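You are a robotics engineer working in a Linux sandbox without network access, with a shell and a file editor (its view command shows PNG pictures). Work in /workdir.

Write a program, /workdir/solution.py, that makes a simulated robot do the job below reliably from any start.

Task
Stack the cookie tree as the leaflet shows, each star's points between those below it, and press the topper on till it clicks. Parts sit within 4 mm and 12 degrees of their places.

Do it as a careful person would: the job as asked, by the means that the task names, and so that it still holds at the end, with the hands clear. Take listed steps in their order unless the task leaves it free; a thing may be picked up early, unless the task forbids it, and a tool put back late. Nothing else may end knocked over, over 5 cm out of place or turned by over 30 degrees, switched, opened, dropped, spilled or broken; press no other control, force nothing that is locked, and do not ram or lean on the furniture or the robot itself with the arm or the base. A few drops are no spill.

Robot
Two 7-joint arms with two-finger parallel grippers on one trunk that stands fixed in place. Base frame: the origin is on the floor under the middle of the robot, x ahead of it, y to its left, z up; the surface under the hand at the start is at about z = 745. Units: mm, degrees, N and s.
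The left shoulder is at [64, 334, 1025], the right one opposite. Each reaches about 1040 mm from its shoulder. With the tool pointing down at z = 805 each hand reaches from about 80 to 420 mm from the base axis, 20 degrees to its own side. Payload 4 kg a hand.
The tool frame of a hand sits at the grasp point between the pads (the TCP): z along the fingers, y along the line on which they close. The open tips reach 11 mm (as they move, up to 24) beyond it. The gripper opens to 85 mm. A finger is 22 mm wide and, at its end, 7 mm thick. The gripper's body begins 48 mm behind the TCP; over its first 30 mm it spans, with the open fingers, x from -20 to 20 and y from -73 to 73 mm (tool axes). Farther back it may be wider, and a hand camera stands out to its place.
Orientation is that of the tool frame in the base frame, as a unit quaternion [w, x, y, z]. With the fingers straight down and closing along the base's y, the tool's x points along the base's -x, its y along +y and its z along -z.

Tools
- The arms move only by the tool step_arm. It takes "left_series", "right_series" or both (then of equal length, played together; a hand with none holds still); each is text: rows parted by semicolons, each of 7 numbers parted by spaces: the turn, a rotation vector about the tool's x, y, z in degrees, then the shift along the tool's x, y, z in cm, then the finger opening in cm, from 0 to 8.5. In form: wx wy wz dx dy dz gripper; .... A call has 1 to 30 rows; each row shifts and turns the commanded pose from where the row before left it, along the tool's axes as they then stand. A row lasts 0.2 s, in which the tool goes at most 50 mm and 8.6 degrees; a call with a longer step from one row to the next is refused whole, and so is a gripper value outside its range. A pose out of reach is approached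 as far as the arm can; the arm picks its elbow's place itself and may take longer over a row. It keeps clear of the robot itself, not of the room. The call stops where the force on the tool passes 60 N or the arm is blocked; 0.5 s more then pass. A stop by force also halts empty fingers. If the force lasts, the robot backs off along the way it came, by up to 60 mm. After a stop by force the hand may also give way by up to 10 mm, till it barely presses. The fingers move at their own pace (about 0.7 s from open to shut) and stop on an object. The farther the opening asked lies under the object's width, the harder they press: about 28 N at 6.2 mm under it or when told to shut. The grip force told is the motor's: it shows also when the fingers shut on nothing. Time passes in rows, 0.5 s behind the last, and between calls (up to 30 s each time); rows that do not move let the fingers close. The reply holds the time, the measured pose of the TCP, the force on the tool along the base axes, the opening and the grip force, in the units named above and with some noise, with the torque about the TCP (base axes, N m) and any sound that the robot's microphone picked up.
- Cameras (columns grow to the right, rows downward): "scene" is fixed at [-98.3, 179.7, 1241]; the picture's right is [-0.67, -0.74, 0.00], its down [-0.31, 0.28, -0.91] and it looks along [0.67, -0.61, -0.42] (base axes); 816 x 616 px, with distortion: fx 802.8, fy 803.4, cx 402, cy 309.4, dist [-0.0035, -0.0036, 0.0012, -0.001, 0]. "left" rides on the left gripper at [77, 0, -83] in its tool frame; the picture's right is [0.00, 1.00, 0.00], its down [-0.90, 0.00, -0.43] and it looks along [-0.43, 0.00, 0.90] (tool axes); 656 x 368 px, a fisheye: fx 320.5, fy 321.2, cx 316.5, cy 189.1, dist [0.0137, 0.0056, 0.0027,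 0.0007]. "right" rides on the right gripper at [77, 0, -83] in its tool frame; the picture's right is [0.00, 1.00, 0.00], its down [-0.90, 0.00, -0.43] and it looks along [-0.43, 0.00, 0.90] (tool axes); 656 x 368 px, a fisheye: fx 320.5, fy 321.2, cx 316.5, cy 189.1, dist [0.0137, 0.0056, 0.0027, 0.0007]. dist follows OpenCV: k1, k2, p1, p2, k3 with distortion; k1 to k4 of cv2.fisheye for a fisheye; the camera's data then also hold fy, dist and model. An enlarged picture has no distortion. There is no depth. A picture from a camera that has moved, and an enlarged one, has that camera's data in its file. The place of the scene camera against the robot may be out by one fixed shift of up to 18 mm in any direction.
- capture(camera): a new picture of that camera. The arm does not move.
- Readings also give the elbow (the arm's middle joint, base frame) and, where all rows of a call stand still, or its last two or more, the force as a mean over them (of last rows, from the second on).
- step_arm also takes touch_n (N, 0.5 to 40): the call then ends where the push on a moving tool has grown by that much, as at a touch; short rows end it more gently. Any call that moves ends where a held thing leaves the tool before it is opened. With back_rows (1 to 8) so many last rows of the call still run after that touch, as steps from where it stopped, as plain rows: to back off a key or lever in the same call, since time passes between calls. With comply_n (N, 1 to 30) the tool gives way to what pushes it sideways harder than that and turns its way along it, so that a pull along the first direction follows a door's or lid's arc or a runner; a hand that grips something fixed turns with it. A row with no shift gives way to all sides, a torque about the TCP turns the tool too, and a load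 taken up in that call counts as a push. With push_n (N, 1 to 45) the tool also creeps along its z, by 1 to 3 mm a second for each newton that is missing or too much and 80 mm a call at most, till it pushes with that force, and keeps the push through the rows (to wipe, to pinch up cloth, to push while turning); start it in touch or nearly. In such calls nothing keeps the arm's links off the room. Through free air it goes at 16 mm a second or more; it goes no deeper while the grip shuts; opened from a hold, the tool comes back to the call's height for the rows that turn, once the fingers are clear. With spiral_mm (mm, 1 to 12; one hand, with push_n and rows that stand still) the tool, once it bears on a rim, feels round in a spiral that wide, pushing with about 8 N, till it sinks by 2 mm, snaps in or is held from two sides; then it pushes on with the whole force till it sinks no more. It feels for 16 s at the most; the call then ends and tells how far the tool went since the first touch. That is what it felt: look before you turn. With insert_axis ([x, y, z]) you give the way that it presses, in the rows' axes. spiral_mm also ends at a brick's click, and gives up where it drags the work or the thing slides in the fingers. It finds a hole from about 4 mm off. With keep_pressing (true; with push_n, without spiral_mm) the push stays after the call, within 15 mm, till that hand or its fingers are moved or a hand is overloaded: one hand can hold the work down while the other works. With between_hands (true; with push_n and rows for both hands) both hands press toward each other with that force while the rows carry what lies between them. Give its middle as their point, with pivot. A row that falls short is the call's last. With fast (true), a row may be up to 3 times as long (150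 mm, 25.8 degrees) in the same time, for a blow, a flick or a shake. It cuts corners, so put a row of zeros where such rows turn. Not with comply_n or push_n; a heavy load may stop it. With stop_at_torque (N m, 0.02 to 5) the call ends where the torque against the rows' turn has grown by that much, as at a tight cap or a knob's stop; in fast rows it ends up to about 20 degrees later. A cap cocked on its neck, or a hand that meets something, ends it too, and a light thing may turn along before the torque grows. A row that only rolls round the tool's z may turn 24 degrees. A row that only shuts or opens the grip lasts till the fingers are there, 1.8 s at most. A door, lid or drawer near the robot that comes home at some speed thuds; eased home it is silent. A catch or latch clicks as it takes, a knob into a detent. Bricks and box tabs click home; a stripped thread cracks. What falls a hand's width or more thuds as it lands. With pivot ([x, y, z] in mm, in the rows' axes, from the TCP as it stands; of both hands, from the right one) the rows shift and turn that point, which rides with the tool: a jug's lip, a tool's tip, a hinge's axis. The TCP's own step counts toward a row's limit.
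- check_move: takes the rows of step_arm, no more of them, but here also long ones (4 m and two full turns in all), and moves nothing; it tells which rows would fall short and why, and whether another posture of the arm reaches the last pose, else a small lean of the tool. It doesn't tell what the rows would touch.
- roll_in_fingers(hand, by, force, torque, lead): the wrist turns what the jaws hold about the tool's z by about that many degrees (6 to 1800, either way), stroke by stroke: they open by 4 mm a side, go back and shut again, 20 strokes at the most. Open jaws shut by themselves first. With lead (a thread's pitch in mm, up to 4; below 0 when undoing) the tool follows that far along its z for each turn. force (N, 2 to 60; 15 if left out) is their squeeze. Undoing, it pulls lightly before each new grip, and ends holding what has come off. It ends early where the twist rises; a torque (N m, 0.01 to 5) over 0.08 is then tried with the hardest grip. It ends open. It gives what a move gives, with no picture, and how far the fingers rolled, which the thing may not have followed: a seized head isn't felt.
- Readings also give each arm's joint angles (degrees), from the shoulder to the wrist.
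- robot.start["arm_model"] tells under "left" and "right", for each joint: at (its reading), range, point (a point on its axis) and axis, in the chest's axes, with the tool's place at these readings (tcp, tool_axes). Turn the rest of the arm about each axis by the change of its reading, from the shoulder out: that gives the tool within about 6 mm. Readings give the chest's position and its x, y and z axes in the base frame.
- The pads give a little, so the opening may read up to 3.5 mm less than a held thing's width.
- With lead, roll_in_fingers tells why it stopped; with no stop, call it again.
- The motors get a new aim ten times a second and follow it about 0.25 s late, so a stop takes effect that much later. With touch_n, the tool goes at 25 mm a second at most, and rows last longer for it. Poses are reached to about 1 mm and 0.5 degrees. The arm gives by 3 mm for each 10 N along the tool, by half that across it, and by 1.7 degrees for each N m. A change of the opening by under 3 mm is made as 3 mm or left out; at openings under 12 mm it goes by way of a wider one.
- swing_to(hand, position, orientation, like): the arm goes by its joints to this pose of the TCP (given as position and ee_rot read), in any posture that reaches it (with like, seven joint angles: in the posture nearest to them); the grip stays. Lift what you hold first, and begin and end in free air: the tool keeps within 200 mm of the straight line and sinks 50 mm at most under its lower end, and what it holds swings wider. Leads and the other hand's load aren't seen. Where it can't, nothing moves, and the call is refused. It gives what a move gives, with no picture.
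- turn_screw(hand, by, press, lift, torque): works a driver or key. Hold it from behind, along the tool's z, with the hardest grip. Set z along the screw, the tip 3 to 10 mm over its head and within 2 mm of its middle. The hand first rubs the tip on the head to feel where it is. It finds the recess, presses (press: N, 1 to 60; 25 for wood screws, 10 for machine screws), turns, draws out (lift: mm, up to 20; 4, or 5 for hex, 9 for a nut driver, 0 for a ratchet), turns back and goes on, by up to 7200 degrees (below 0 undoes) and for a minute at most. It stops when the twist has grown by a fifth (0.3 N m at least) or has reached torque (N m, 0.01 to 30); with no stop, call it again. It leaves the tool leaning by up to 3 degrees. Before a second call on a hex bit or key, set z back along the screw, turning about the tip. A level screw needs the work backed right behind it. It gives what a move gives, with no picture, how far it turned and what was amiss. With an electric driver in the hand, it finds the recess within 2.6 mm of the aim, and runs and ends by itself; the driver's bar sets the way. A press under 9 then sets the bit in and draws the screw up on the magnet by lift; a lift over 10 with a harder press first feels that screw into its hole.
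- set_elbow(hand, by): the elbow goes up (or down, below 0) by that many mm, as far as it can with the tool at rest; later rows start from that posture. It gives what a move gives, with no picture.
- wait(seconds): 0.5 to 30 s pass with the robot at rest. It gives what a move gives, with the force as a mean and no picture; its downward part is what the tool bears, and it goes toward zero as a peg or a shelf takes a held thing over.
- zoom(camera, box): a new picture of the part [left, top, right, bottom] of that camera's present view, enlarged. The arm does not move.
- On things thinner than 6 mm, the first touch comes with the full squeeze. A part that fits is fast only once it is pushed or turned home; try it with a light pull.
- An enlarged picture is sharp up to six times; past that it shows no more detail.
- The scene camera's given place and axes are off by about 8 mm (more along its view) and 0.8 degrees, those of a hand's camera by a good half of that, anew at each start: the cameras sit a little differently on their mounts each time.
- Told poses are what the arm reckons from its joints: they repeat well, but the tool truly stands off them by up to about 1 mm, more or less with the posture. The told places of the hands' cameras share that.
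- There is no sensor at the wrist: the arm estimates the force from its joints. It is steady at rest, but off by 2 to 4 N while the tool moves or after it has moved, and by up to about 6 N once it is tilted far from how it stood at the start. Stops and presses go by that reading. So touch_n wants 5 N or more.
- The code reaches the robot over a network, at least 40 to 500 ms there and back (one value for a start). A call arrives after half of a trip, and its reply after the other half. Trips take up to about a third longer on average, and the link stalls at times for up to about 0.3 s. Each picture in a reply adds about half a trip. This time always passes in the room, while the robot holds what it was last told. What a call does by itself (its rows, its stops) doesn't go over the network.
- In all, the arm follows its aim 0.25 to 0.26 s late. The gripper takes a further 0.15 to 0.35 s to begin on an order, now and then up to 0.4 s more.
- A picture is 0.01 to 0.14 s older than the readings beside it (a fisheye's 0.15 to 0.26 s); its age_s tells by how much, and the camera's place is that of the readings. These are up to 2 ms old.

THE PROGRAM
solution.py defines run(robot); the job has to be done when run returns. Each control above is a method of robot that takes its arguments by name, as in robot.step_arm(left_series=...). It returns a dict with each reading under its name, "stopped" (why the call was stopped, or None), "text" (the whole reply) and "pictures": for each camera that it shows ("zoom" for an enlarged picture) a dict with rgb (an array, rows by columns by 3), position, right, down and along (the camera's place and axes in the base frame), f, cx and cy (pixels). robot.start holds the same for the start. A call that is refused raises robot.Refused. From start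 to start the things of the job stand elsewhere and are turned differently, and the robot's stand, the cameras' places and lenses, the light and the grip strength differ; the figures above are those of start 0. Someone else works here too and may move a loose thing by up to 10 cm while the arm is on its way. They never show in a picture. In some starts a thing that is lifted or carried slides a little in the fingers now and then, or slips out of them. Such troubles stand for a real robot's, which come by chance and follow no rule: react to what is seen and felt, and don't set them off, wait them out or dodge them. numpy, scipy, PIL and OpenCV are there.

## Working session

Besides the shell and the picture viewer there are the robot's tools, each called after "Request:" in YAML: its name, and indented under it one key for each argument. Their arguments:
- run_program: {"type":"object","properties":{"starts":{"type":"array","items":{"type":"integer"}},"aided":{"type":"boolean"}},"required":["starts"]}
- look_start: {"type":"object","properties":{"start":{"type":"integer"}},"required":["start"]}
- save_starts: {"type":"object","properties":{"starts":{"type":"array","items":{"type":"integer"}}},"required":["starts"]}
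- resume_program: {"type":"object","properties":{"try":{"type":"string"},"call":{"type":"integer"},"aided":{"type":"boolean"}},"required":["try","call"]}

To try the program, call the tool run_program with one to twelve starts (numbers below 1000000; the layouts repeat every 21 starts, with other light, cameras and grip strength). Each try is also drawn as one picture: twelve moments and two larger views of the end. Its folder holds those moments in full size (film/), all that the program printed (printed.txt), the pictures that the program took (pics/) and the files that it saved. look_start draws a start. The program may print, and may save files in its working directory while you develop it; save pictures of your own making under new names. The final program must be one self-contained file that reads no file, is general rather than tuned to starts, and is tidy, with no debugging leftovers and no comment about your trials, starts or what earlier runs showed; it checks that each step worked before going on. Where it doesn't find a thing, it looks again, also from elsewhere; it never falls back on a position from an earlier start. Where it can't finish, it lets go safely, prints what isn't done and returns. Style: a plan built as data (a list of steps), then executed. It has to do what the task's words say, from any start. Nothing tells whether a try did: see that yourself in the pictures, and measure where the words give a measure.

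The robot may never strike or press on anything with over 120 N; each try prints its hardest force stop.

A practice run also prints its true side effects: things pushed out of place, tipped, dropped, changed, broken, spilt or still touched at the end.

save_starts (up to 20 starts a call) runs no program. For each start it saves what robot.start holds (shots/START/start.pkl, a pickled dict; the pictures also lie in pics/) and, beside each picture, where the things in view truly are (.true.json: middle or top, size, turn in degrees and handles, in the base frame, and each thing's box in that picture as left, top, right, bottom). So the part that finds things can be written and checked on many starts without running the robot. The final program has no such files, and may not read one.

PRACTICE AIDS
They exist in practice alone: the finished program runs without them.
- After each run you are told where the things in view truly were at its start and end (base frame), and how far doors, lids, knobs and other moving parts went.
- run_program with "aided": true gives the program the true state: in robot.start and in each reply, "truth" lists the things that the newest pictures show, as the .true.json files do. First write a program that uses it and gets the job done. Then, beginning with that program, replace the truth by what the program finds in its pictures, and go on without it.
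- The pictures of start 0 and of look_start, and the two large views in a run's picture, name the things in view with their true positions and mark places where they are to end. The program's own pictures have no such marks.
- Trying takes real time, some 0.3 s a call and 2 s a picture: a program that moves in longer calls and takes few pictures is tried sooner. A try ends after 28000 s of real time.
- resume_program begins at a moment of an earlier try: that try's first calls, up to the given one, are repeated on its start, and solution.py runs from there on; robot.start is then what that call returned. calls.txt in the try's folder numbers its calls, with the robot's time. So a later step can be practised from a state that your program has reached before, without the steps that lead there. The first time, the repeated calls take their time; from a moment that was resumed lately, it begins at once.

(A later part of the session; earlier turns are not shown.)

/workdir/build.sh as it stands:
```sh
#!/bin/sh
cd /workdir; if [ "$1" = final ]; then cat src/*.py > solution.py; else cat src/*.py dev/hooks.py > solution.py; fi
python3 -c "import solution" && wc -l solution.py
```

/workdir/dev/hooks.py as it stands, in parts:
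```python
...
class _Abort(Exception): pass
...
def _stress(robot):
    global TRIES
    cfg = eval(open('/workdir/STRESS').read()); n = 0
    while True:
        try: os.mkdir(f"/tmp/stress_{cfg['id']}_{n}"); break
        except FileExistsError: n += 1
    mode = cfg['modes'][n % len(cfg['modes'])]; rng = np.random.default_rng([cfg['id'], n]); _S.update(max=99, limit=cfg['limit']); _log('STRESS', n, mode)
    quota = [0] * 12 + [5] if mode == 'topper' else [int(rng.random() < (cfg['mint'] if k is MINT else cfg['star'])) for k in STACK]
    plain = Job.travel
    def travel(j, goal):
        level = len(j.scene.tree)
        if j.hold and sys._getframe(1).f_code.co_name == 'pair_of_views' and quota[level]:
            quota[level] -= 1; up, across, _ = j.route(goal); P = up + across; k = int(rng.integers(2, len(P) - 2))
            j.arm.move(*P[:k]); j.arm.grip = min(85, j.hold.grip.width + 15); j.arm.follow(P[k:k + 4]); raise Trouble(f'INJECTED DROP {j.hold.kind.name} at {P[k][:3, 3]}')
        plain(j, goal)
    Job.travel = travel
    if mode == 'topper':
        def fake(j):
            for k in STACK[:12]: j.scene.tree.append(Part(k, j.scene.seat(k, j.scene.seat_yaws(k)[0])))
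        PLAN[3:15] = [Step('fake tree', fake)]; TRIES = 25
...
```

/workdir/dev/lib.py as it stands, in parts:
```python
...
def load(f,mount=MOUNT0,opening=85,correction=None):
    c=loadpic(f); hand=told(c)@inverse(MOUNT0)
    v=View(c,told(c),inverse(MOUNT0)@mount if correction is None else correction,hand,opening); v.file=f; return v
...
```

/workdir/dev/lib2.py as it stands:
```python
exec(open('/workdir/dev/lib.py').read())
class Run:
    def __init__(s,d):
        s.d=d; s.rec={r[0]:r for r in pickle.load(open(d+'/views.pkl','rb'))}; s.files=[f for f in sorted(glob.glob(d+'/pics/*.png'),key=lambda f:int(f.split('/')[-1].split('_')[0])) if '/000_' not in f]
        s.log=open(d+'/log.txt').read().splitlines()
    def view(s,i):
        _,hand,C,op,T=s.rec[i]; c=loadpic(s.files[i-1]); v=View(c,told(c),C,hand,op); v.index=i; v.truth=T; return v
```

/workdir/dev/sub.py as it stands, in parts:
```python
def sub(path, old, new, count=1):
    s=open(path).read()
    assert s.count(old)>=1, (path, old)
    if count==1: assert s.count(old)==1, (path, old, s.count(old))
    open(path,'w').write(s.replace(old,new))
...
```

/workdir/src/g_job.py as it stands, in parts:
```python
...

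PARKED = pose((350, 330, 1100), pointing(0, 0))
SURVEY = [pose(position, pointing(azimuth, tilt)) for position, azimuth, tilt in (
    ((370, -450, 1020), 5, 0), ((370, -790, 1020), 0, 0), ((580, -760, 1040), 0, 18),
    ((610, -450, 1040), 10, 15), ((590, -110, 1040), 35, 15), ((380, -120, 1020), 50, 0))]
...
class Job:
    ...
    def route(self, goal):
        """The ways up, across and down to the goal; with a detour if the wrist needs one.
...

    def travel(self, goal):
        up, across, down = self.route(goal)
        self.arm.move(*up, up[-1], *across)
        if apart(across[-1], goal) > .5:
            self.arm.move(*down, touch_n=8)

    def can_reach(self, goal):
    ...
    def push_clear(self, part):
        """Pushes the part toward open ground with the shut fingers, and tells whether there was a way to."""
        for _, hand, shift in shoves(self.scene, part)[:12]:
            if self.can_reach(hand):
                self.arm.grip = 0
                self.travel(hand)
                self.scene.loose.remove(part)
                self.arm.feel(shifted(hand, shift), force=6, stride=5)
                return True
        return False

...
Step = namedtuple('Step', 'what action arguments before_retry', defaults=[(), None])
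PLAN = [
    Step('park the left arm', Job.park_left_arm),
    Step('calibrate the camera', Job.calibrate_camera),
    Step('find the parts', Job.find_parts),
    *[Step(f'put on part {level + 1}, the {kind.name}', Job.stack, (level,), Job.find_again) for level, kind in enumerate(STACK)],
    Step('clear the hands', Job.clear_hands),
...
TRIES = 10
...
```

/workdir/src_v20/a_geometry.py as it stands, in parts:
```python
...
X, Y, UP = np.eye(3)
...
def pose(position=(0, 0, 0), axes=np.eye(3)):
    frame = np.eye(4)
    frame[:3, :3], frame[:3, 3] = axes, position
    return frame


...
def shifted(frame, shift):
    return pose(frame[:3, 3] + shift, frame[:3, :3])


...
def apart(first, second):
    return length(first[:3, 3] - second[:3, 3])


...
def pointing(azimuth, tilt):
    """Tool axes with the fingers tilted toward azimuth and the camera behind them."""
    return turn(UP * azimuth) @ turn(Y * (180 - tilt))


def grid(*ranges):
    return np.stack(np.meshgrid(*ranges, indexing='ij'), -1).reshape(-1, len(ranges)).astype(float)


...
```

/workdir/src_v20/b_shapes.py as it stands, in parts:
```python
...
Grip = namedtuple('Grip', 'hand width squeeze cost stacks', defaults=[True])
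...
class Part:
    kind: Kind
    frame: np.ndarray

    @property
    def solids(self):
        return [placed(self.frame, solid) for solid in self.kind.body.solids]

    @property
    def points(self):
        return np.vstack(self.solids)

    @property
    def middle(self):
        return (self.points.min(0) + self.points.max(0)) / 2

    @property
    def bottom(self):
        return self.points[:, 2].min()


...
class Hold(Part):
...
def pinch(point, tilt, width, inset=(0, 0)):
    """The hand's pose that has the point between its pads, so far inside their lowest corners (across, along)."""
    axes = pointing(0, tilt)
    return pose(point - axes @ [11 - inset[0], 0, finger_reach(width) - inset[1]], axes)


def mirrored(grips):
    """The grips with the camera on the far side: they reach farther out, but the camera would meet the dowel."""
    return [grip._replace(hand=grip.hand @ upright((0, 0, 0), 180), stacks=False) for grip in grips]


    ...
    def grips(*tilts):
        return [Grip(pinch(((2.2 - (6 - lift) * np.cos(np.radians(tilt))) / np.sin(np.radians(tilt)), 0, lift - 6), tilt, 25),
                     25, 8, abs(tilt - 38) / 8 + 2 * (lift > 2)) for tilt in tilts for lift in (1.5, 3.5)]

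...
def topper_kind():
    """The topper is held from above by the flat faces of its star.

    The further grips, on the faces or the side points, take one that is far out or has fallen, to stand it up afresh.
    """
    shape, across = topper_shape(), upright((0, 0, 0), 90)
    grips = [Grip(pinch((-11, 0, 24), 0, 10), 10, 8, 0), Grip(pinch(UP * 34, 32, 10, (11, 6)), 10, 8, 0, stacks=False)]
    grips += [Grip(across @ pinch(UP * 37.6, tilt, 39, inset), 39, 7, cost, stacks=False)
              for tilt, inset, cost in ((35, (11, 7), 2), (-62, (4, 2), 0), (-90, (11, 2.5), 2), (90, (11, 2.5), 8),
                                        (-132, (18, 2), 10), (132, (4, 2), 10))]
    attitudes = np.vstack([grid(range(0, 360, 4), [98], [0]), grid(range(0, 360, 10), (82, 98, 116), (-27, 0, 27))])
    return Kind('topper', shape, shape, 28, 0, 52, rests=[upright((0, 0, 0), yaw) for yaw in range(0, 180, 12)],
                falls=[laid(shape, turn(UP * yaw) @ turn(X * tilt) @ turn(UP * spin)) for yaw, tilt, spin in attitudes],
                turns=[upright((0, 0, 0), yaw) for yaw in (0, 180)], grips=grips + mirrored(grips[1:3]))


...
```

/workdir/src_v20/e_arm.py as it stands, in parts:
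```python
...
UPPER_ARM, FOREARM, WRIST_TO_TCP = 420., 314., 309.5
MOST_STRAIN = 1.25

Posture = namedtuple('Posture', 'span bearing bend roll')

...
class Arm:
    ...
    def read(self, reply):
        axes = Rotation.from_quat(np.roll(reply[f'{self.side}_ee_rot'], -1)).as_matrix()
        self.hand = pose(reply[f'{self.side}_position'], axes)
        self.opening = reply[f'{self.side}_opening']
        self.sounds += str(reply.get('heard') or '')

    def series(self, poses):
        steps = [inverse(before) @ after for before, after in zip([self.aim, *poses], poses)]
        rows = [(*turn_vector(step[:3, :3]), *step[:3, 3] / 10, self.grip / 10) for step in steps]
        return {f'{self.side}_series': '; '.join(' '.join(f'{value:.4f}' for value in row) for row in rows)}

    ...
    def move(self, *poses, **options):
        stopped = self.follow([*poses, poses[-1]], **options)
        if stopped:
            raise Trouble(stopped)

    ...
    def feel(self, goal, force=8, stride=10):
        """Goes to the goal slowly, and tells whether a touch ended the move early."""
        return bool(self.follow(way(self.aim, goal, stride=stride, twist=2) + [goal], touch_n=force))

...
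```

```bash
cd /workdir && for s in 109 111 116; do grep -B2 'had to be pushed' runs/027_start$s/log.txt | grep step_arm | sed -E 's/  +/ /g' | cut -c1-175; echo; done; python3 - <<'E'
import pickle,glob,numpy as np
for k in range(0,21):
    s=pickle.load(open(f'/workdir/shots/{k}/start.pkl','rb')); print(k,s['right_position'],s['right_joint angles'])
print([ (j['range']) for j in s['arm_model']['right']['joints']] if 'joints' in s['arm_model']['right'] else s['arm_model']['right'])
E
```

```text
[ 510.1 c224] . step_arm 11 {'touch_n': 8} [583.0, -394.6, 772.2] F [2.8, -0.6, 2.7] op 0.0 31.2 q [4, 58, -17, 86, 59, 68, 35] 
[ 513.7 c225] . step_arm 14 {'touch_n': 6} [523.4, -394.3, 773.3] F [3.5, -0.4, 6.8] op 0.0 31.5 q [5, 54, -18, 99, 61, 64, 27] 
[ 609.7 c252] . step_arm 11 {'touch_n': 8} [492.1, -385.9, 779.8] F [0.7, -1.8, 3.0] op 0.0 23.2 q [14, 57, -19, 124, 95, 71, 2] 
[ 613.1 c253] . step_arm 13 {'touch_n': 6} [462.3, -437.1, 779.9] F [2.3, -1.2, 2.2] op 0.0 22.7 q [10, 57, -17, 133, 103, 71, -7] 
[ 712.0 c280] . step_arm 11 {'touch_n': 8} [541.6, -389.7, 772.7] F [2.2, 0.3, 3.5] op 0.0 32.5 q [8, 54, -13, 95, 58, 63, 31] 
[ 714.7 c281] . step_arm 13 {'touch_n': 6} [510.9, -406.9, 772.9] F [0.5, -1.2, 3.3] op 0.0 33.4 q [7, 52, -12, 102, 60, 59, 27] STOP stopped in row 9 (right hand): the force 
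[ 814.7 c309] . step_arm 11 {'touch_n': 8} [525.6, -396.9, 772.6] F [2.1, -0.1, 2.9] op 0.0 33.1 q [9, 53, -10, 99, 56, 60, 31] 
[ 817.4 c310] . step_arm 13 {'touch_n': 6} [493.0, -416.0, 773.3] F [2.3, -0.2, 1.0] op 0.0 33.2 q [9, 50, -9, 106, 59, 55, 27] STOP stopped in row 10 (right hand): the force 
[ 914.7 c337] . step_arm 11 {'touch_n': 8} [506.4, -405.4, 772.9] F [1.3, -0.3, 3.1] op 0.0 32.5 q [-5, 56, -31, 102, 70, 72, 20] 
[ 917.3 c338] . step_arm 13 {'touch_n': 6} [475.5, -422.3, 773.6] F [0.4, -1.3, 2.3] op 0.0 32.5 q [-7, 54, -32, 109, 72, 70, 16] STOP stopped in row 9 (right hand): the force
[1012.3 c364] . step_arm 11 {'touch_n': 8} [491.3, -414.0, 772.3] F [0.7, -1.3, 2.5] op 0.0 33.2 q [3, 52, -18, 106, 64, 61, 22] 
[1015.7 c365] . step_arm 13 {'touch_n': 6} [440.1, -443.5, 773.0] F [3.8, -0.1, 2.8] op 0.0 32.9 q [2, 48, -16, 118, 69, 55, 15] 

[ 682.7 c327] . step_arm 11 {'touch_n': 8} [615.4, -340.5, 776.8] F [1.9, -0.2, -0.3] op 0.0 27.8 q [19, 60, 1, 75, 40, 66, 47] 
[ 685.2 c328] . step_arm 14 {'touch_n': 6} [584.8, -358.1, 778.9] F [2.9, -1.1, -0.6] op 0.0 28.5 q [19, 56, 2, 84, 42, 62, 44] STOP stopped in row 10 (right hand): the force 
[1074.8 c478] . step_arm 11 {'touch_n': 8} [487.4, -238.9, 783.8] F [0.6, -1.4, 0.4] op 0.0 27.5 q [24, 49, -21, 112, 71, 61, 21] 
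[1076.8 c479] . step_arm 13 {'touch_n': 6} [513.4, -239.0, 783.8] F [2.3, 0.4, -1.8] op 0.0 28.7 q [23, 50, -21, 107, 70, 61, 26] STOP stopped in row 7 (right hand): the force
[1244.7 c542] . step_arm 10 {'touch_n': 8} [494.0, -272.0, 784.0] F [-1.3, 0.0, 2.7] op 0.0 28.6 q [-24, 44, -7, 125, -86, 34, -18] 
[1247.0 c543] . step_arm 13 {'touch_n': 6} [526.7, -272.0, 784.5] F [1.0, -0.5, -0.4] op 0.0 27.9 q [-22, 45, -6, 119, -81, 35, -26] STOP stopped in row 9 (right hand): the fo
[1594.0 c673] . step_arm 11 {'touch_n': 8} [500.2, -226.2, 781.6] F [0.2, -0.1, 0.3] op 0.0 28.3 q [20, 40, 10, 105, -11, 36, -93] 
[1597.2 c674] . step_arm 13 {'touch_n': 6} [551.9, -256.5, 781.8] F [0.6, -0.5, -0.2] op 0.0 28.7 q [15, 44, 11, 96, -11, 42, -89] 
[1677.6 c701] . step_arm 11 {'touch_n': 8} [521.2, -273.4, 778.0] F [0.1, -1.3, 5.9] op 0.0 24.9 q [29, 56, -11, 132, 116, 67, -3] 
[1678.7 c702] . step_arm 13 {'touch_n': 6} [521.7, -272.3, 777.7] F [2.2, 1.5, 2.7] op 0.0 25.0 q [29, 56, -11, 132, 115, 67, -3] STOP stopped in row 2 (right hand): the force
[1771.9 c729] . step_arm 11 {'touch_n': 8} [522.2, -273.5, 777.7] F [0.1, 0.0, 3.7] op 0.0 24.7 q [26, 57, -15, 132, 116, 70, -2] 
[1773.0 c730] . step_arm 13 {'touch_n': 6} [523.9, -271.8, 777.7] F [-0.3, 1.0, 4.0] op 0.0 25.4 q [26, 57, -15, 131, 115, 70, -1] STOP stopped in row 3 (right hand): the forc
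[1862.7 c758] . step_arm 11 {'touch_n': 8} [521.7, -273.4, 777.7] F [1.7, -1.0, 2.9] op 0.0 25.6 q [19, 59, -24, 132, 116, 77, 2] 
[1863.8 c759] . step_arm 13 {'touch_n': 6} [523.8, -271.8, 777.9] F [2.2, 0.7, 3.7] op 0.0 24.8 q [19, 59, -24, 131, 116, 77, 2] STOP stopped in row 3 (right hand): the force 

[ 642.2 c269] . step_arm 11 {'touch_n': 8} [496.9, -282.3, 780.8] F [2.2, 0.3, 0.8] op 0.0 26.5 q [-32, 46, -16, 123, -81, 29, -20] 
[ 645.5 c270] . step_arm 13 {'touch_n': 6} [467.2, -231.4, 781.1] F [2.7, -0.7, 1.5] op 0.0 26.3 q [-28, 46, -20, 131, -102, 25, -3] 
[ 724.4 c296] . step_arm 11 {'touch_n': 8} [491.4, -253.9, 780.1] F [0.3, 1.7, 0.4] op 0.0 25.2 q [-44, 58, -25, 126, -94, 34, 4] 
[ 727.7 c297] . step_arm 13 {'touch_n': 6} [461.0, -203.3, 780.3] F [0.4, -2.3, 1.6] op 0.0 25.7 q [-37, 59, -24, 135, -114, 38, 22] 

0 [362.7, -482.0, 1084.2] [-0.1, 3.6, 28.9, 96.2, -1.7, 80.8, -150.9]
1 [404.6, -562.9, 1088.3] [-14.1, 14.6, 27.1, 82.9, -6.7, 84.0, -138.9]
2 [361.9, -511.8, 999.1] [-5.3, 9.4, 30.4, 106.4, -5.2, 65.5, -142.4]
3 [435.5, -451.3, 1084.2] [26.0, 15.5, 58.5, 88.0, -13.2, 83.7, -147.0]
4 [439.6, -490.8, 1097.8] [12.6, 16.5, 49.3, 82.4, -12.5, 86.7, -143.7]
5 [444.1, -633.2, 992.6] [-28.7, 27.1, 15.4, 81.6, -7.3, 72.3, -135.3]
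6 [212.7, -779.7, 1029.3] [-46.0, 26.5, 40.3, 80.5, -17.1, 79.3, -93.4]
7 [448.3, -483.4, 1097.5] [14.3, 17.7, 50.9, 81.5, -13.6, 87.2, -144.0]
8 [434.5, -480.4, 1081.8] [17.2, 16.1, 53.0, 86.8, -12.9, 83.5, -143.8]
9 [447.5, -604.5, 1031.6] [-17.8, 24.6, 27.4, 79.8, -11.3, 78.4, -134.6]
10 [349.1, -494.4, 1053.1] [-4.8, 3.7, 27.0, 101.8, -1.7, 75.0, -147.9]
11 [477.3, -581.8, 1005.9] [-13.3, 27.3, 28.6, 80.8, -13.1, 75.2, -137.4]
12 [394.4, -491.4, 1078.5] [0.5, 8.6, 31.4, 92.1, -4.5, 80.5, -148.6]
13 [425.5, -460.8, 1092.1] [24.1, 13.9, 57.2, 87.8, -11.7, 84.7, -146.6]
14 [431.5, -455.7, 1093.8] [24.6, 14.5, 57.0, 86.9, -12.1, 85.1, -147.5]
15 [439.5, -538.8, 1098.2] [4.5, 19.8, 49.4, 78.6, -14.9, 88.1, -136.4]
16 [511.8, -551.6, 991.6] [0.4, 33.3, 45.9, 79.5, -23.9, 77.0, -134.0]
17 [465.3, -598.0, 1078.8] [-14.2, 25.6, 32.5, 70.5, -13.4, 87.6, -135.4]
18 [263.0, -376.8, 1094.1] [-82.4, -22.9, -41.4, 108.6, -14.9, 89.0, -136.4]
19 [425.3, -581.8, 1070.6] [-18.4, 18.7, 23.7, 80.4, -7.5, 82.4, -138.1]
20 [499.4, -562.9, 1022.9] [-6.7, 29.1, 35.8, 76.5, -16.8, 79.6, -138.0]
{'at': [-6.68, 29.09, 35.81, 76.53, -16.79, 79.61, -137.97], 'range': [[-175.0, 175.0], [-126.0, 126.0], [-175.0, 175.0], [2.0, 145.0], [-175.0, 175.0], [-117.0, 117.0], [-175.0, 175.0]], 'point': [[60.0, -330.0, -128.4], [59.4, -335.3, 0.0], [160.2, -353.6, 183.8], [265.7, -360.7, 365.9], [421.8, -493.2, 326.5], [499.3, -562.8, 307.5], [499.5, -562.8, 140.0]], 'axis': [[0.0, 0.0, 1.0], [0.1163, 0.9932, 0.0], [-0.4829, 0.0565, -0.8738], [0.6022, 0.746, -0.2845], [-0.7307, 0.6585, 0.18], [0.6694, 0.7429, -0.0003], [0.0, 0.0005, 1.0]], 'slides': [False, False, False, False, False, False, False], 'tcp': [499.5, -562.9, -2.0], 'tool_axes': [[-1.0, -0.0001, 0.0], [-0.0001, 1.0, -0.0005], [0.0, -0.0005, -1.0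]]}
```

```bash
cd /workdir && cat dev/sub.py | head -20 && python3 - <<'E'
exec(open('/workdir/dev/sub.py').read())
sub(B,"""    grips = [Grip(pinch((-11, 0, 24), 0, 10), 10, 8, 0), Grip(pinch(UP * 34, 32, 10, (11, 6)), 10, 8, 0, stacks=False)]
""","""    grips = [Grip(pinch((-11, 0, 24), 0, 10), 10, 8, 0)]
    grips += [Grip(pinch(UP * 34, tilt, 10, (11, 6)), 10, 8, cost, stacks=False) for tilt, cost in ((32, 0), (-60, 3))]
""")
sub(B,"""    attitudes = np.vstack([grid(range(0, 360, 4), [98], [0]), grid(range(0, 360, 10), (82, 98, 116), (-27, 0, 27))])
""","""    attitudes = np.vstack([grid(range(0, 360, 4), [98], [0]), grid(range(0, 360, 10), (82, 98, 116), (-27, 0, 27)),
                           grid(range(0, 360, 6), (75, 144), [90]), grid(range(0, 360, 10), (62, 90), (65, 90, 115))])
""")
sub(B,"grips=grips + mirrored(grips[1:3]))","grips=grips + mirrored(grips[1:4:2]))")
sub(E,"""        self.opening = reply[f'{self.side}_opening']
""","""        self.opening, self.joints = reply[f'{self.side}_opening'], reply[f'{self.side}_joint angles']
""")
sub(E,"""    def series(self, poses):
""","""    @property
    def turned_over(self):
        \"\"\"Whether the upper arm has passed through the upright into its mirrored posture, which reaches less.\"\"\"
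        return self.joints[1] < -10 and abs(self.joints[2]) > 90

    def turn_back(self):
        \"\"\"Swings into the usual posture, with the hand staying where it is.\"\"\"
        rotation = np.roll(Rotation.from_matrix(self.aim[:3, :3]).as_quat(), 1)
        self.read(self.robot.swing_to(hand=self.side, position=self.aim[:3, 3].tolist(), orientation=rotation.tolist(),
                                      like=USUAL_JOINTS))
        self.aim = self.hand

    def series(self, poses):
""")
sub(E,"MOST_STRAIN = 1.25\n","MOST_STRAIN = 1.25\nUSUAL_JOINTS = [-20, 5, 0, 95, 0, 80, -110]\n")
sub(G,"""    def travel(self, goal):
        up, across, down = self.route(goal)
        self.arm.move(*up, up[-1], *across)
        if apart(across[-1], goal) > .5:
            self.arm.move(*down, touch_n=8)
""","""    def cross(self, goal):
        \"\"\"Goes up and across to the goal, and gives the way down that remains.\"\"\"
        up, across, down = self.route(goal)
        self.arm.move(*up, up[-1], *across)
        return down if apart(across[-1], goal) > .5 else []

    def travel(self, goal):
        down = self.cross(goal)
        if self.arm.turned_over:
            self.cross(HIGH_AND_NEAR)
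            self.arm.turn_back()
            down = self.cross(goal)
        if down:
            self.arm.move(*down, touch_n=8)
""")
sub(G,"PARKED = pose((350, 330, 1100), pointing(0, 0))\n","PARKED = pose((350, 330, 1100), pointing(0, 0))\nHIGH_AND_NEAR = pose((370, -450, 1100), pointing(45, 0))\n")
sub(G,"self.arm.feel(shifted(hand, shift), force=6, stride=5)","self.arm.feel(shifted(hand, shift), force=9, stride=5)")
sub(H,"""    if mode == 'topper':
        def fake""","""    if mode == 'late': quota[:] = [0] * 12 + [cfg['topper']]; TRIES = 25
    if mode == 'flip':
        def flip(j):
            for k in range(2):
                for p, az in (((573, -90, 1040), 35), ((363, -101, 1020), 50), ((300, -843, 959), 100 * k), ((611, -127, 1041), 35)):
                    j.travel(pose(p, pointing(az, 0)))
            raise _Abort()
        PLAN[1:] = [Step('survey', Job.survey), Step('flip', flip)]
    if mode == 'topper':
        def fake""")
E
echo "dict(id=3, modes=['flip'], star=.7, mint=.2, limit=3300)" > STRESS; ./build.sh; cat dev/t54.py
```

```text
def sub(path, old, new, count=1):
    s=open(path).read()
    assert s.count(old)>=1, (path, old)
    if count==1: assert s.count(old)==1, (path, old, s.count(old))
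    open(path,'w').write(s.replace(old,new))
def between(path, a, b, new):
    s=open(path).read(); i=s.index(a); j=s.index(b,i) if b else len(s)
    open(path,'w').write(s[:i]+new+s[j:])
A,B,C,D,E,F,G=[f'/workdir/src/{n}.py' for n in 'a_geometry b_shapes c_vision d_detect e_arm f_scene g_job'.split()]
H='/workdir/dev/hooks.py'
1863 solution.py
exec(open('/workdir/dev/lib2.py').read())
import re
def cases(pattern,name):
    for d in sorted(glob.glob('/workdir/runs/'+pattern)):
        if not os.path.exists(d+'/views.pkl'): continue
        R=Run(d); ids=None; seen=[]
        for l in R.log:
            m=re.search(r'locate \w+ \[(\d+), (\d+)\]',l)
            if m: ids=[int(m[1]),int(m[2])]
            m=re.search(r'\] inspect \[ *([-\d.]+) +([-\d.]+) +([-\d.]+) *\] (\S+)',l)
            if m and ids:
                g=np.array([float(m[i]) for i in (1,2,3)]); T=[t for t in R.rec[ids[1]][4] or [] if name in t['name'] and length(np.array(t['centre'])[:2]-g[:2])<45 and t['centre'][2]<g[2]+60 and g[2]<800]
                if T and sum(length(np.array(T[0]['centre'])-s)<3 for s in seen)<3: seen.append(np.array(T[0]['centre'])); yield R,ids,g,T[0],m[4]
                ids=None
if __name__=='__main__':
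    if len(sys.argv)>2: exec(open(sys.argv[2]).read())
    ok=n=0; t0=time.time()
    for k,(R,ids,g,t,old) in enumerate(cases('02[56]_*','topper')):
        if k%2!=int(sys.argv[1]) or t['tilt']<5 and k%4>1: continue
        V=[R.view(i) for i in ids]; F=[]; _c=candidates
        def candidates(*a,**kw):
            r=_c(*a,**kw); F.extend(r); return r
        p=identify([TOPPER],g,V); candidates=_c
        e=p and length(placed(p.frame,UP*26)-t['centre']); good=p is not None and e<7 and abs(lean(p.frame)-t['tilt'])<6; ok+=good; n+=1
        print(R.d[-3:],ids,t['tilt'],old[:5],'->',p and round(e,1),round(best(F).support,2),'' if good else 'BAD',flush=True)
    print(ok,n,(time.time()-t0)/n)
```

Request:
run_program:
  starts: [110,18]
  aided: true

```text
start 110: the program ran to its end; ended at 75 s after 24 calls; force stops 0; side effects: none; picture: runs/028_start110/film.png
truly, at the start (base frame, mm): marble cookie stand middle [623.0, -434.0, 832.0], turned -91.0 degrees; giant star cookie middle [532.0, -173.0, 766.0], turned -101.0 degrees; ring mint middle [376.0, -451.0, 751.0], turned 179.0 degrees; large star cookie middle [558.0, -686.0, 766.0], turned -77.0 degrees; ring mint middle [515.0, -490.0, 751.0], turned -6.0 degrees; broad star cookie middle [641.0, -250.0, 766.0], turned -75.0 degrees; ring mint middle [509.0, -29.0, 758.0], turned -17.0 degrees; medium star cookie middle [680.0, -631.0, 766.0], turned -51.0 degrees; ring mint middle [555.0, -565.0, 761.0], turned -149.0 degrees; small star cookie middle [656.0, -135.0, 766.0], turned -49.0 degrees; ring mint middle [754.0, -861.0, 751.0], turned -118.0 degrees; tiny star cookie middle [674.0, -746.0, 766.0], turned -25.0 degrees; ring mint middle [442.0, -831.0, 751.0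], turned -110.0 degrees; gold sugar topper middle [519.0, -796.0, 781.0], turned -90.0 degrees; pale cooling board middle [585.0, -188.0, 753.0], turned -101.0 degrees; dark cooling board middle [613.0, -681.0, 753.0], turned -90.0 degrees
truly, at the end (base frame, mm): marble cookie stand middle [623.0, -434.0, 832.0], turned -91.0 degrees; giant star cookie middle [532.0, -173.0, 766.0], turned -101.0 degrees; ring mint middle [376.0, -451.0, 751.0], turned 179.0 degrees; large star cookie middle [558.0, -686.0, 766.0], turned -77.0 degrees; ring mint middle [515.0, -490.0, 751.0], turned -6.0 degrees; broad star cookie middle [641.0, -250.0, 766.0], turned -75.0 degrees; ring mint middle [509.0, -29.0, 758.0], turned -17.0 degrees; medium star cookie middle [680.0, -631.0, 766.0], turned -51.0 degrees; ring mint middle [555.0, -565.0, 761.0], turned -149.0 degrees; small star cookie middle [656.0, -135.0, 766.0], turned -49.0 degrees; ring mint middle [754.0, -861.0, 751.0], turned -118.0 degrees; tiny star cookie middle [674.0, -746.0, 766.0], turned -25.0 degrees; ring mint middle [442.0, -831.0, 751.0], turned -110.0 degrees; gold sugar topper middle [519.0, -796.0, 781.0], turned -90.0 degrees; pale cooling board middle [585.0, -188.0, 753.0], turned -101.0 degrees

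start 18: the program ran to its end; ended at 56 s after 21 calls; force stops 0; side effects: none; picture: runs/028_start18/film.png
truly, at the start (base frame, mm): marble cookie stand middle [608.0, -440.0, 832.0], turned -92.0 degrees; giant star cookie middle [622.0, -190.0, 766.0], turned -90.0 degrees; ring mint middle [475.0, -402.0, 751.0], turned 156.0 degrees; large star cookie middle [619.0, -724.0, 766.0], turned -75.0 degrees; ring mint middle [499.0, -270.0, 751.0], turned 2.0 degrees; broad star cookie middle [744.0, -245.0, 766.0], turned -64.0 degrees; ring mint middle [445.0, -221.0, 751.0], turned -106.0 degrees; medium star cookie middle [740.0, -665.0, 766.0], turned -49.0 degrees; ring mint middle [744.0, -472.0, 751.0], turned -6.0 degrees; small star cookie middle [737.0, -130.0, 766.0], turned -38.0 degrees; ring mint middle [776.0, -416.0, 751.0], turned -38.0 degrees; tiny star cookie middle [736.0, -780.0, 766.0], turned -23.0 degrees; ring mint middle [423.0, -630.0, 751.0], turned -132.0 degrees; gold sugar topper middle [583.0, -835.0, 781.0], turned -88.0 degrees; pale cooling board middle [677.0, -195.0, 753.0], turned -90.0 degrees
truly, at the end (base frame, mm): marble cookie stand middle [608.0, -440.0, 832.0], turned -92.0 degrees; giant star cookie middle [622.0, -190.0, 766.0], turned -90.0 degrees; ring mint middle [475.0, -402.0, 751.0], turned 156.0 degrees; large star cookie middle [619.0, -724.0, 766.0], turned -75.0 degrees; ring mint middle [499.0, -270.0, 751.0], turned 2.0 degrees; broad star cookie middle [744.0, -245.0, 766.0], turned -64.0 degrees; ring mint middle [445.0, -221.0, 751.0], turned -106.0 degrees; medium star cookie middle [740.0, -665.0, 766.0], turned -49.0 degrees; ring mint middle [744.0,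 -472.0, 751.0], turned -6.0 degrees; small star cookie middle [737.0, -130.0, 766.0], turned -38.0 degrees; ring mint middle [776.0, -416.0, 751.0], turned -38.0 degrees; tiny star cookie middle [736.0, -780.0, 766.0], turned -23.0 degrees; ring mint middle [423.0, -630.0, 751.0], turned -132.0 degrees; gold sugar topper middle [583.0, -835.0, 781.0], turned -88.0 degrees; pale cooling board middle [677.0, -195.0, 753.0], turned -90.0 degrees
```

```bash
cd /workdir && for s in 110 18; do sed -E 's/  +/ /g' runs/028_start$s/log.txt | cut -c1-200; echo; done; grep -i swing runs/028_start110/calls.txt | cut -c1-300
```

```text
[ 0.0 c0] STRESS 0 flip
[ 0.0 c0] ===== park the left arm (real 0)
[ 3.6 c1] . step_arm 12 [422.1, -463.9, 1073.8] F [-0.3, -0.1, -0.5] op 85.0 0.1 q [19, 13, 51, 91, -10, 81, -148] 
[ 3.6 c1] ===== survey (real 2)
[ 5.6 c2] . step_arm 5 [369.8, -449.5, 1020.4] F [-0.4, -1.3, 0.0] op 85.0 0.1 q [23, 6, 49, 107, -5, 69, -147] 
[ 9.6 c4] . step_arm 12 [370.0, -790.5, 1019.8] F [-0.7, -1.7, 0.7] op 85.0 0.0 q [-34, 40, 48, 63, -29, 88, -105] 
[ 13.1 c6] . step_arm 9 [580.6, -759.4, 1040.3] F [-0.7, -0.9, 0.4] op 85.0 0.1 q [-31, 46, 41, 47, -44, 85, -121] 
[ 16.9 c8] . step_arm 11 [610.1, -449.4, 1040.1] F [-1.1, -1.2, 0.7] op 85.0 0.1 q [10, 30, 44, 77, -31, 71, -135] 
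[ 21.1 c10] . step_arm 12 [590.0, -110.2, 1039.7] F [-0.6, -1.1, 0.1] op 85.0 0.0 q [43, 29, 38, 76, -25, 68, -149] 
[ 24.5 c12] . step_arm 9 [379.5, -120.4, 1020.5] F [0.5, -1.0, 0.2] op 85.0 0.0 q [61, 13, 35, 99, -8, 71, -154] 
[ 24.5 c13] stand 0.66 [ 620.3 -431.3 919. ] y0.0 l0.0
[ 24.5 c13] leaflet 0.67 [ 772.9 -456.3 747.1] y0.7 l26.6
[ 24.5 c13] boards [(0.47, '[ 614.4 -680.8 750.1] y-269.7 l0.0'), (0.4, '[ 583.4 -183. 750.1] y-191.1 l0.0')]
[ 24.5 c13] ===== flip (real 25)
[ 30.9 c14] . step_arm 8 [572.5, -90.3, 1040.4] F [-0.5, -1.3, 0.0] op 85.0 0.1 q [41, 39, 36, 57, -22, 90, -156] 
[ 33.7 c15] . step_arm 9 [362.7, -101.7, 1020.8] F [0.6, -1.1, -0.3] op 85.0 0.0 q [64, 12, 34, 100, -7, 70, -158] 
[ 39.2 c16] . step_arm 22 [300.4, -843.6, 959.1] F [-0.6, -1.4, -0.5] op 85.0 0.0 q [-39, 47, 56, 68, -37, 83, -90] 
[ 44.9 c17] . step_arm 23 [611.8, -126.9, 1041.6] F [-1.1, -1.5, -0.9] op 85.0 0.1 q [39, 46, 53, 49, -35, 98, -147] 
[ 46.9 c18] . step_arm 5 [573.3, -90.8, 1040.8] F [0.2, -0.6, -0.7] op 85.0 0.1 q [47, 43, 54, 56, -33, 94, -150] 
[ 49.6 c19] . step_arm 9 [363.3, -101.7, 1020.1] F [0.0, -0.1, 0.5] op 85.0 0.0 q [83, 17, 60, 100, -15, 72, -149] 
[ 55.1 c20] . step_arm 22 [299.3, -843.1, 958.0] F [-1.2, -1.1, -0.7] op 85.0 0.1 q [85, -53, 113, 68, 48, 86, -44] 
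[ 59.0 c21] . step_arm 14 [370.2, -449.0, 1099.6] F [-0.7, 0.1, 0.5] op 85.0 0.0 q [84, -6, 102, 95, 5, 84, -118] 
[ 64.8 c22] . swing_to 0 {'hand': 'right', 'position': [370.05, -449.75, 1099.9], 'orientation': [4.5475529719024964e-17, -0.3827402744455443, 0.9238558504627373, 0.0004998831082461451], 'like': [-20,
[ 68.7 c23] . step_arm 14 [298.2, -843.0, 959.4] F [-0.9, -1.1, 0.1] op 85.0 0.1 q [-61, 38, 7, 67, -5, 74, -12] 
[ 74.4 c24] . step_arm 23 [610.9, -126.4, 1039.3] F [0.6, -1.9, -0.5] op 85.0 0.1 q [24, 41, 10, 49, -6, 91, -162] 
[ 74.4 c24] ABORT

[ 0.0 c0] STRESS 1 flip
[ 0.0 c0] ===== park the left arm (real 0)
[ 4.2 c1] . step_arm 13 [263.0, -376.8, 1094.1] F [0.6, 0.5, -0.3] op 85.1 0.1 q [-82, -23, -41, 109, -15, 89, -136] 
[ 4.2 c1] ===== survey (real 2)
[ 6.4 c2] . step_arm 7 [370.5, -449.8, 1019.8] F [0.8, 0.8, 1.9] op 85.1 0.0 q [-74, 13, -63, 104, 12, 70, -168] 
[ 9.7 c4] . step_arm 12 [369.7, -790.4, 1020.2] F [0.4, -1.1, 0.2] op 85.1 0.0 q [-77, 43, -48, 61, 30, 88, -143] 
[ 12.6 c6] . step_arm 9 [580.1, -760.1, 1040.6] F [0.2, -0.3, 0.1] op 85.1 0.0 q [-61, 50, -48, 45, 27, 80, -151] 
[ 16.0 c8] . step_arm 11 [610.0, -450.4, 1040.7] F [0.6, -0.8, 1.1] op 85.1 0.0 q [-37, 30, -36, 75, 14, 66, -167] 
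[ 19.5 c10] . step_arm 12 [590.7, -110.2, 1040.1] F [0.8, 0.4, -0.1] op 85.1 0.1 q [9, 28, -19, 74, 7, 64, -172] 
[ 22.2 c12] . step_arm 9 [379.9, -120.5, 1020.2] F [0.8, -0.2, 1.2] op 85.1 0.0 q [15, 13, -22, 97, 5, 70, -168] 
[ 22.2 c13] stand 0.55 [ 611.1 -439.1 919.5] y0.0 l0.0
[ 22.2 c13] leaflet 0.49 [ 843.9 -439.4 747.3] y-0.2 l27.3
[ 22.2 c13] boards [(0.46, '[ 676.6 -717.2 749.9] y-268.5 l0.0'), (0.52, '[ 680.8 -192.3 750. ] y89.3 l0.0')]
[ 22.2 c13] ===== flip (real 25)
[ 28.0 c14] . step_arm 8 [573.0, -90.1, 1039.9] F [2.7, -0.8, 0.2] op 85.1 0.0 q [19, 37, -13, 55, 8, 88, -175] 
[ 30.5 c15] . step_arm 9 [362.7, -100.9, 1020.5] F [2.0, 1.2, -1.2] op 85.1 0.0 q [25, 12, -15, 98, 3, 70, -171] 
[ 35.8 c16] . step_arm 22 [299.3, -843.0, 959.5] F [-0.7, -0.9, -1.0] op 85.1 0.0 q [-51, 40, 29, 67, -19, 77, -102] 
[ 41.2 c17] . step_arm 23 [610.6, -127.1, 1041.3] F [0.6, -0.7, 0.3] op 85.1 0.1 q [24, 40, 11, 49, -7, 91, -161] 
[ 42.9 c18] . step_arm 5 [573.4, -90.3, 1040.7] F [1.7, 0.0, 0.7] op 85.1 0.0 q [30, 37, 11, 55, -6, 88, -166] 
[ 45.4 c19] . step_arm 9 [363.0, -101.1, 1020.3] F [2.1, -0.8, 0.4] op 85.1 0.0 q [40, 11, 4, 99, -1, 70, -166] 
[ 50.6 c20] . step_arm 22 [299.3, -843.1, 958.5] F [0.4, 0.0, 2.2] op 85.1 0.0 q [-50, 41, 31, 67, -20, 77, -1] 
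[ 56.0 c21] . step_arm 23 [611.6, -125.9, 1042.0] F [0.4, 0.5, 0.2] op 85.1 0.2 q [36, 43, 41, 49, -27, 95, -151] 
[ 56.0 c21] ABORT

22 64.8 s swing_to
```

```bash
cd /workdir && sed -i "s/cases('02\[56\]_\*','topper')/cases(os.environ.get('PAT','02[56]_*'),'topper')/" dev/t54.py && (PAT='02[67]_*' python3 dev/t54.py 0 > /tmp/a0.txt & PAT='02[67]_*' python3 dev/t54.py 1 > /tmp/a1.txt; wait); grep -h -E 'BAD|^[0-9]+ [0-9]+ [0-9]' /tmp/a0.txt /tmp/a1.txt; grep -h -E '^(110|115|116)' /tmp/a0.txt /tmp/a1.txt
```

```text
Still running in the background as job /tmp/bash_jobs.1000/6371401e066f (pid 11973).
```

```bash
cat /tmp/bash_jobs.1000/6371401e066f/stdout
```

```text
108 [247, 248] 98 None -> None 0.5 BAD
109 [257, 258] 0 None -> None 0.32 BAD
53 55 18.746825621344826
109 [283, 284] 0 None -> None 0.3 BAD
53 54 18.90507858770865
110 [63, 64] 76 ('top -> 1.6 0.9 
115 [55, 56] 76 None -> 1.6 0.82 
115 [75, 76] 76 None -> 3.2 0.84 
116 [53, 54] 98 ('top -> 2.2 0.87 
116 [81, 82] 96 None -> 1.8 0.85 
116 [101, 102] 96 ('top -> 3.2 0.9 
116 [121, 122] 98 ('top -> 2.4 0.77 
116 [149, 150] 111 ('top -> 2.8 0.88 
116 [174, 175] 98 ('top -> 3.0 0.88 
110 [53, 54] 76 None -> 3.3 0.9 
110 [79, 80] 76 ('top -> 2.3 0.91 
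115 [29, 30] 0 ('top -> 2.6 0.89 
115 [65, 66] 76 None -> 1.9 0.85 
116 [27, 28] 0 ('top -> 1.6 0.84 
116 [91, 92] 96 None -> 3.0 0.87 
116 [111, 112] 109 ('top -> 2.7 0.9 
116 [135, 136] 0 ('top -> 0.8 0.82 
116 [163, 164] 98 ('top -> 1.9 0.84 
116 [185, 186] 98 ('top -> 0.7 0.72 
```

```bash
cd /workdir && echo "dict(id=4, modes=['late'], topper=3, star=0, mint=0, limit=6000)" > STRESS; ./build.sh; rm -rf src_v20; cp -r src src_v20; (for i in $(seq 1 700); do free -m | awk '/Mem/{print $3}'; sleep 10; done > /tmp/mem.txt 2>&1 &)
```

```text
1863 solution.py
```

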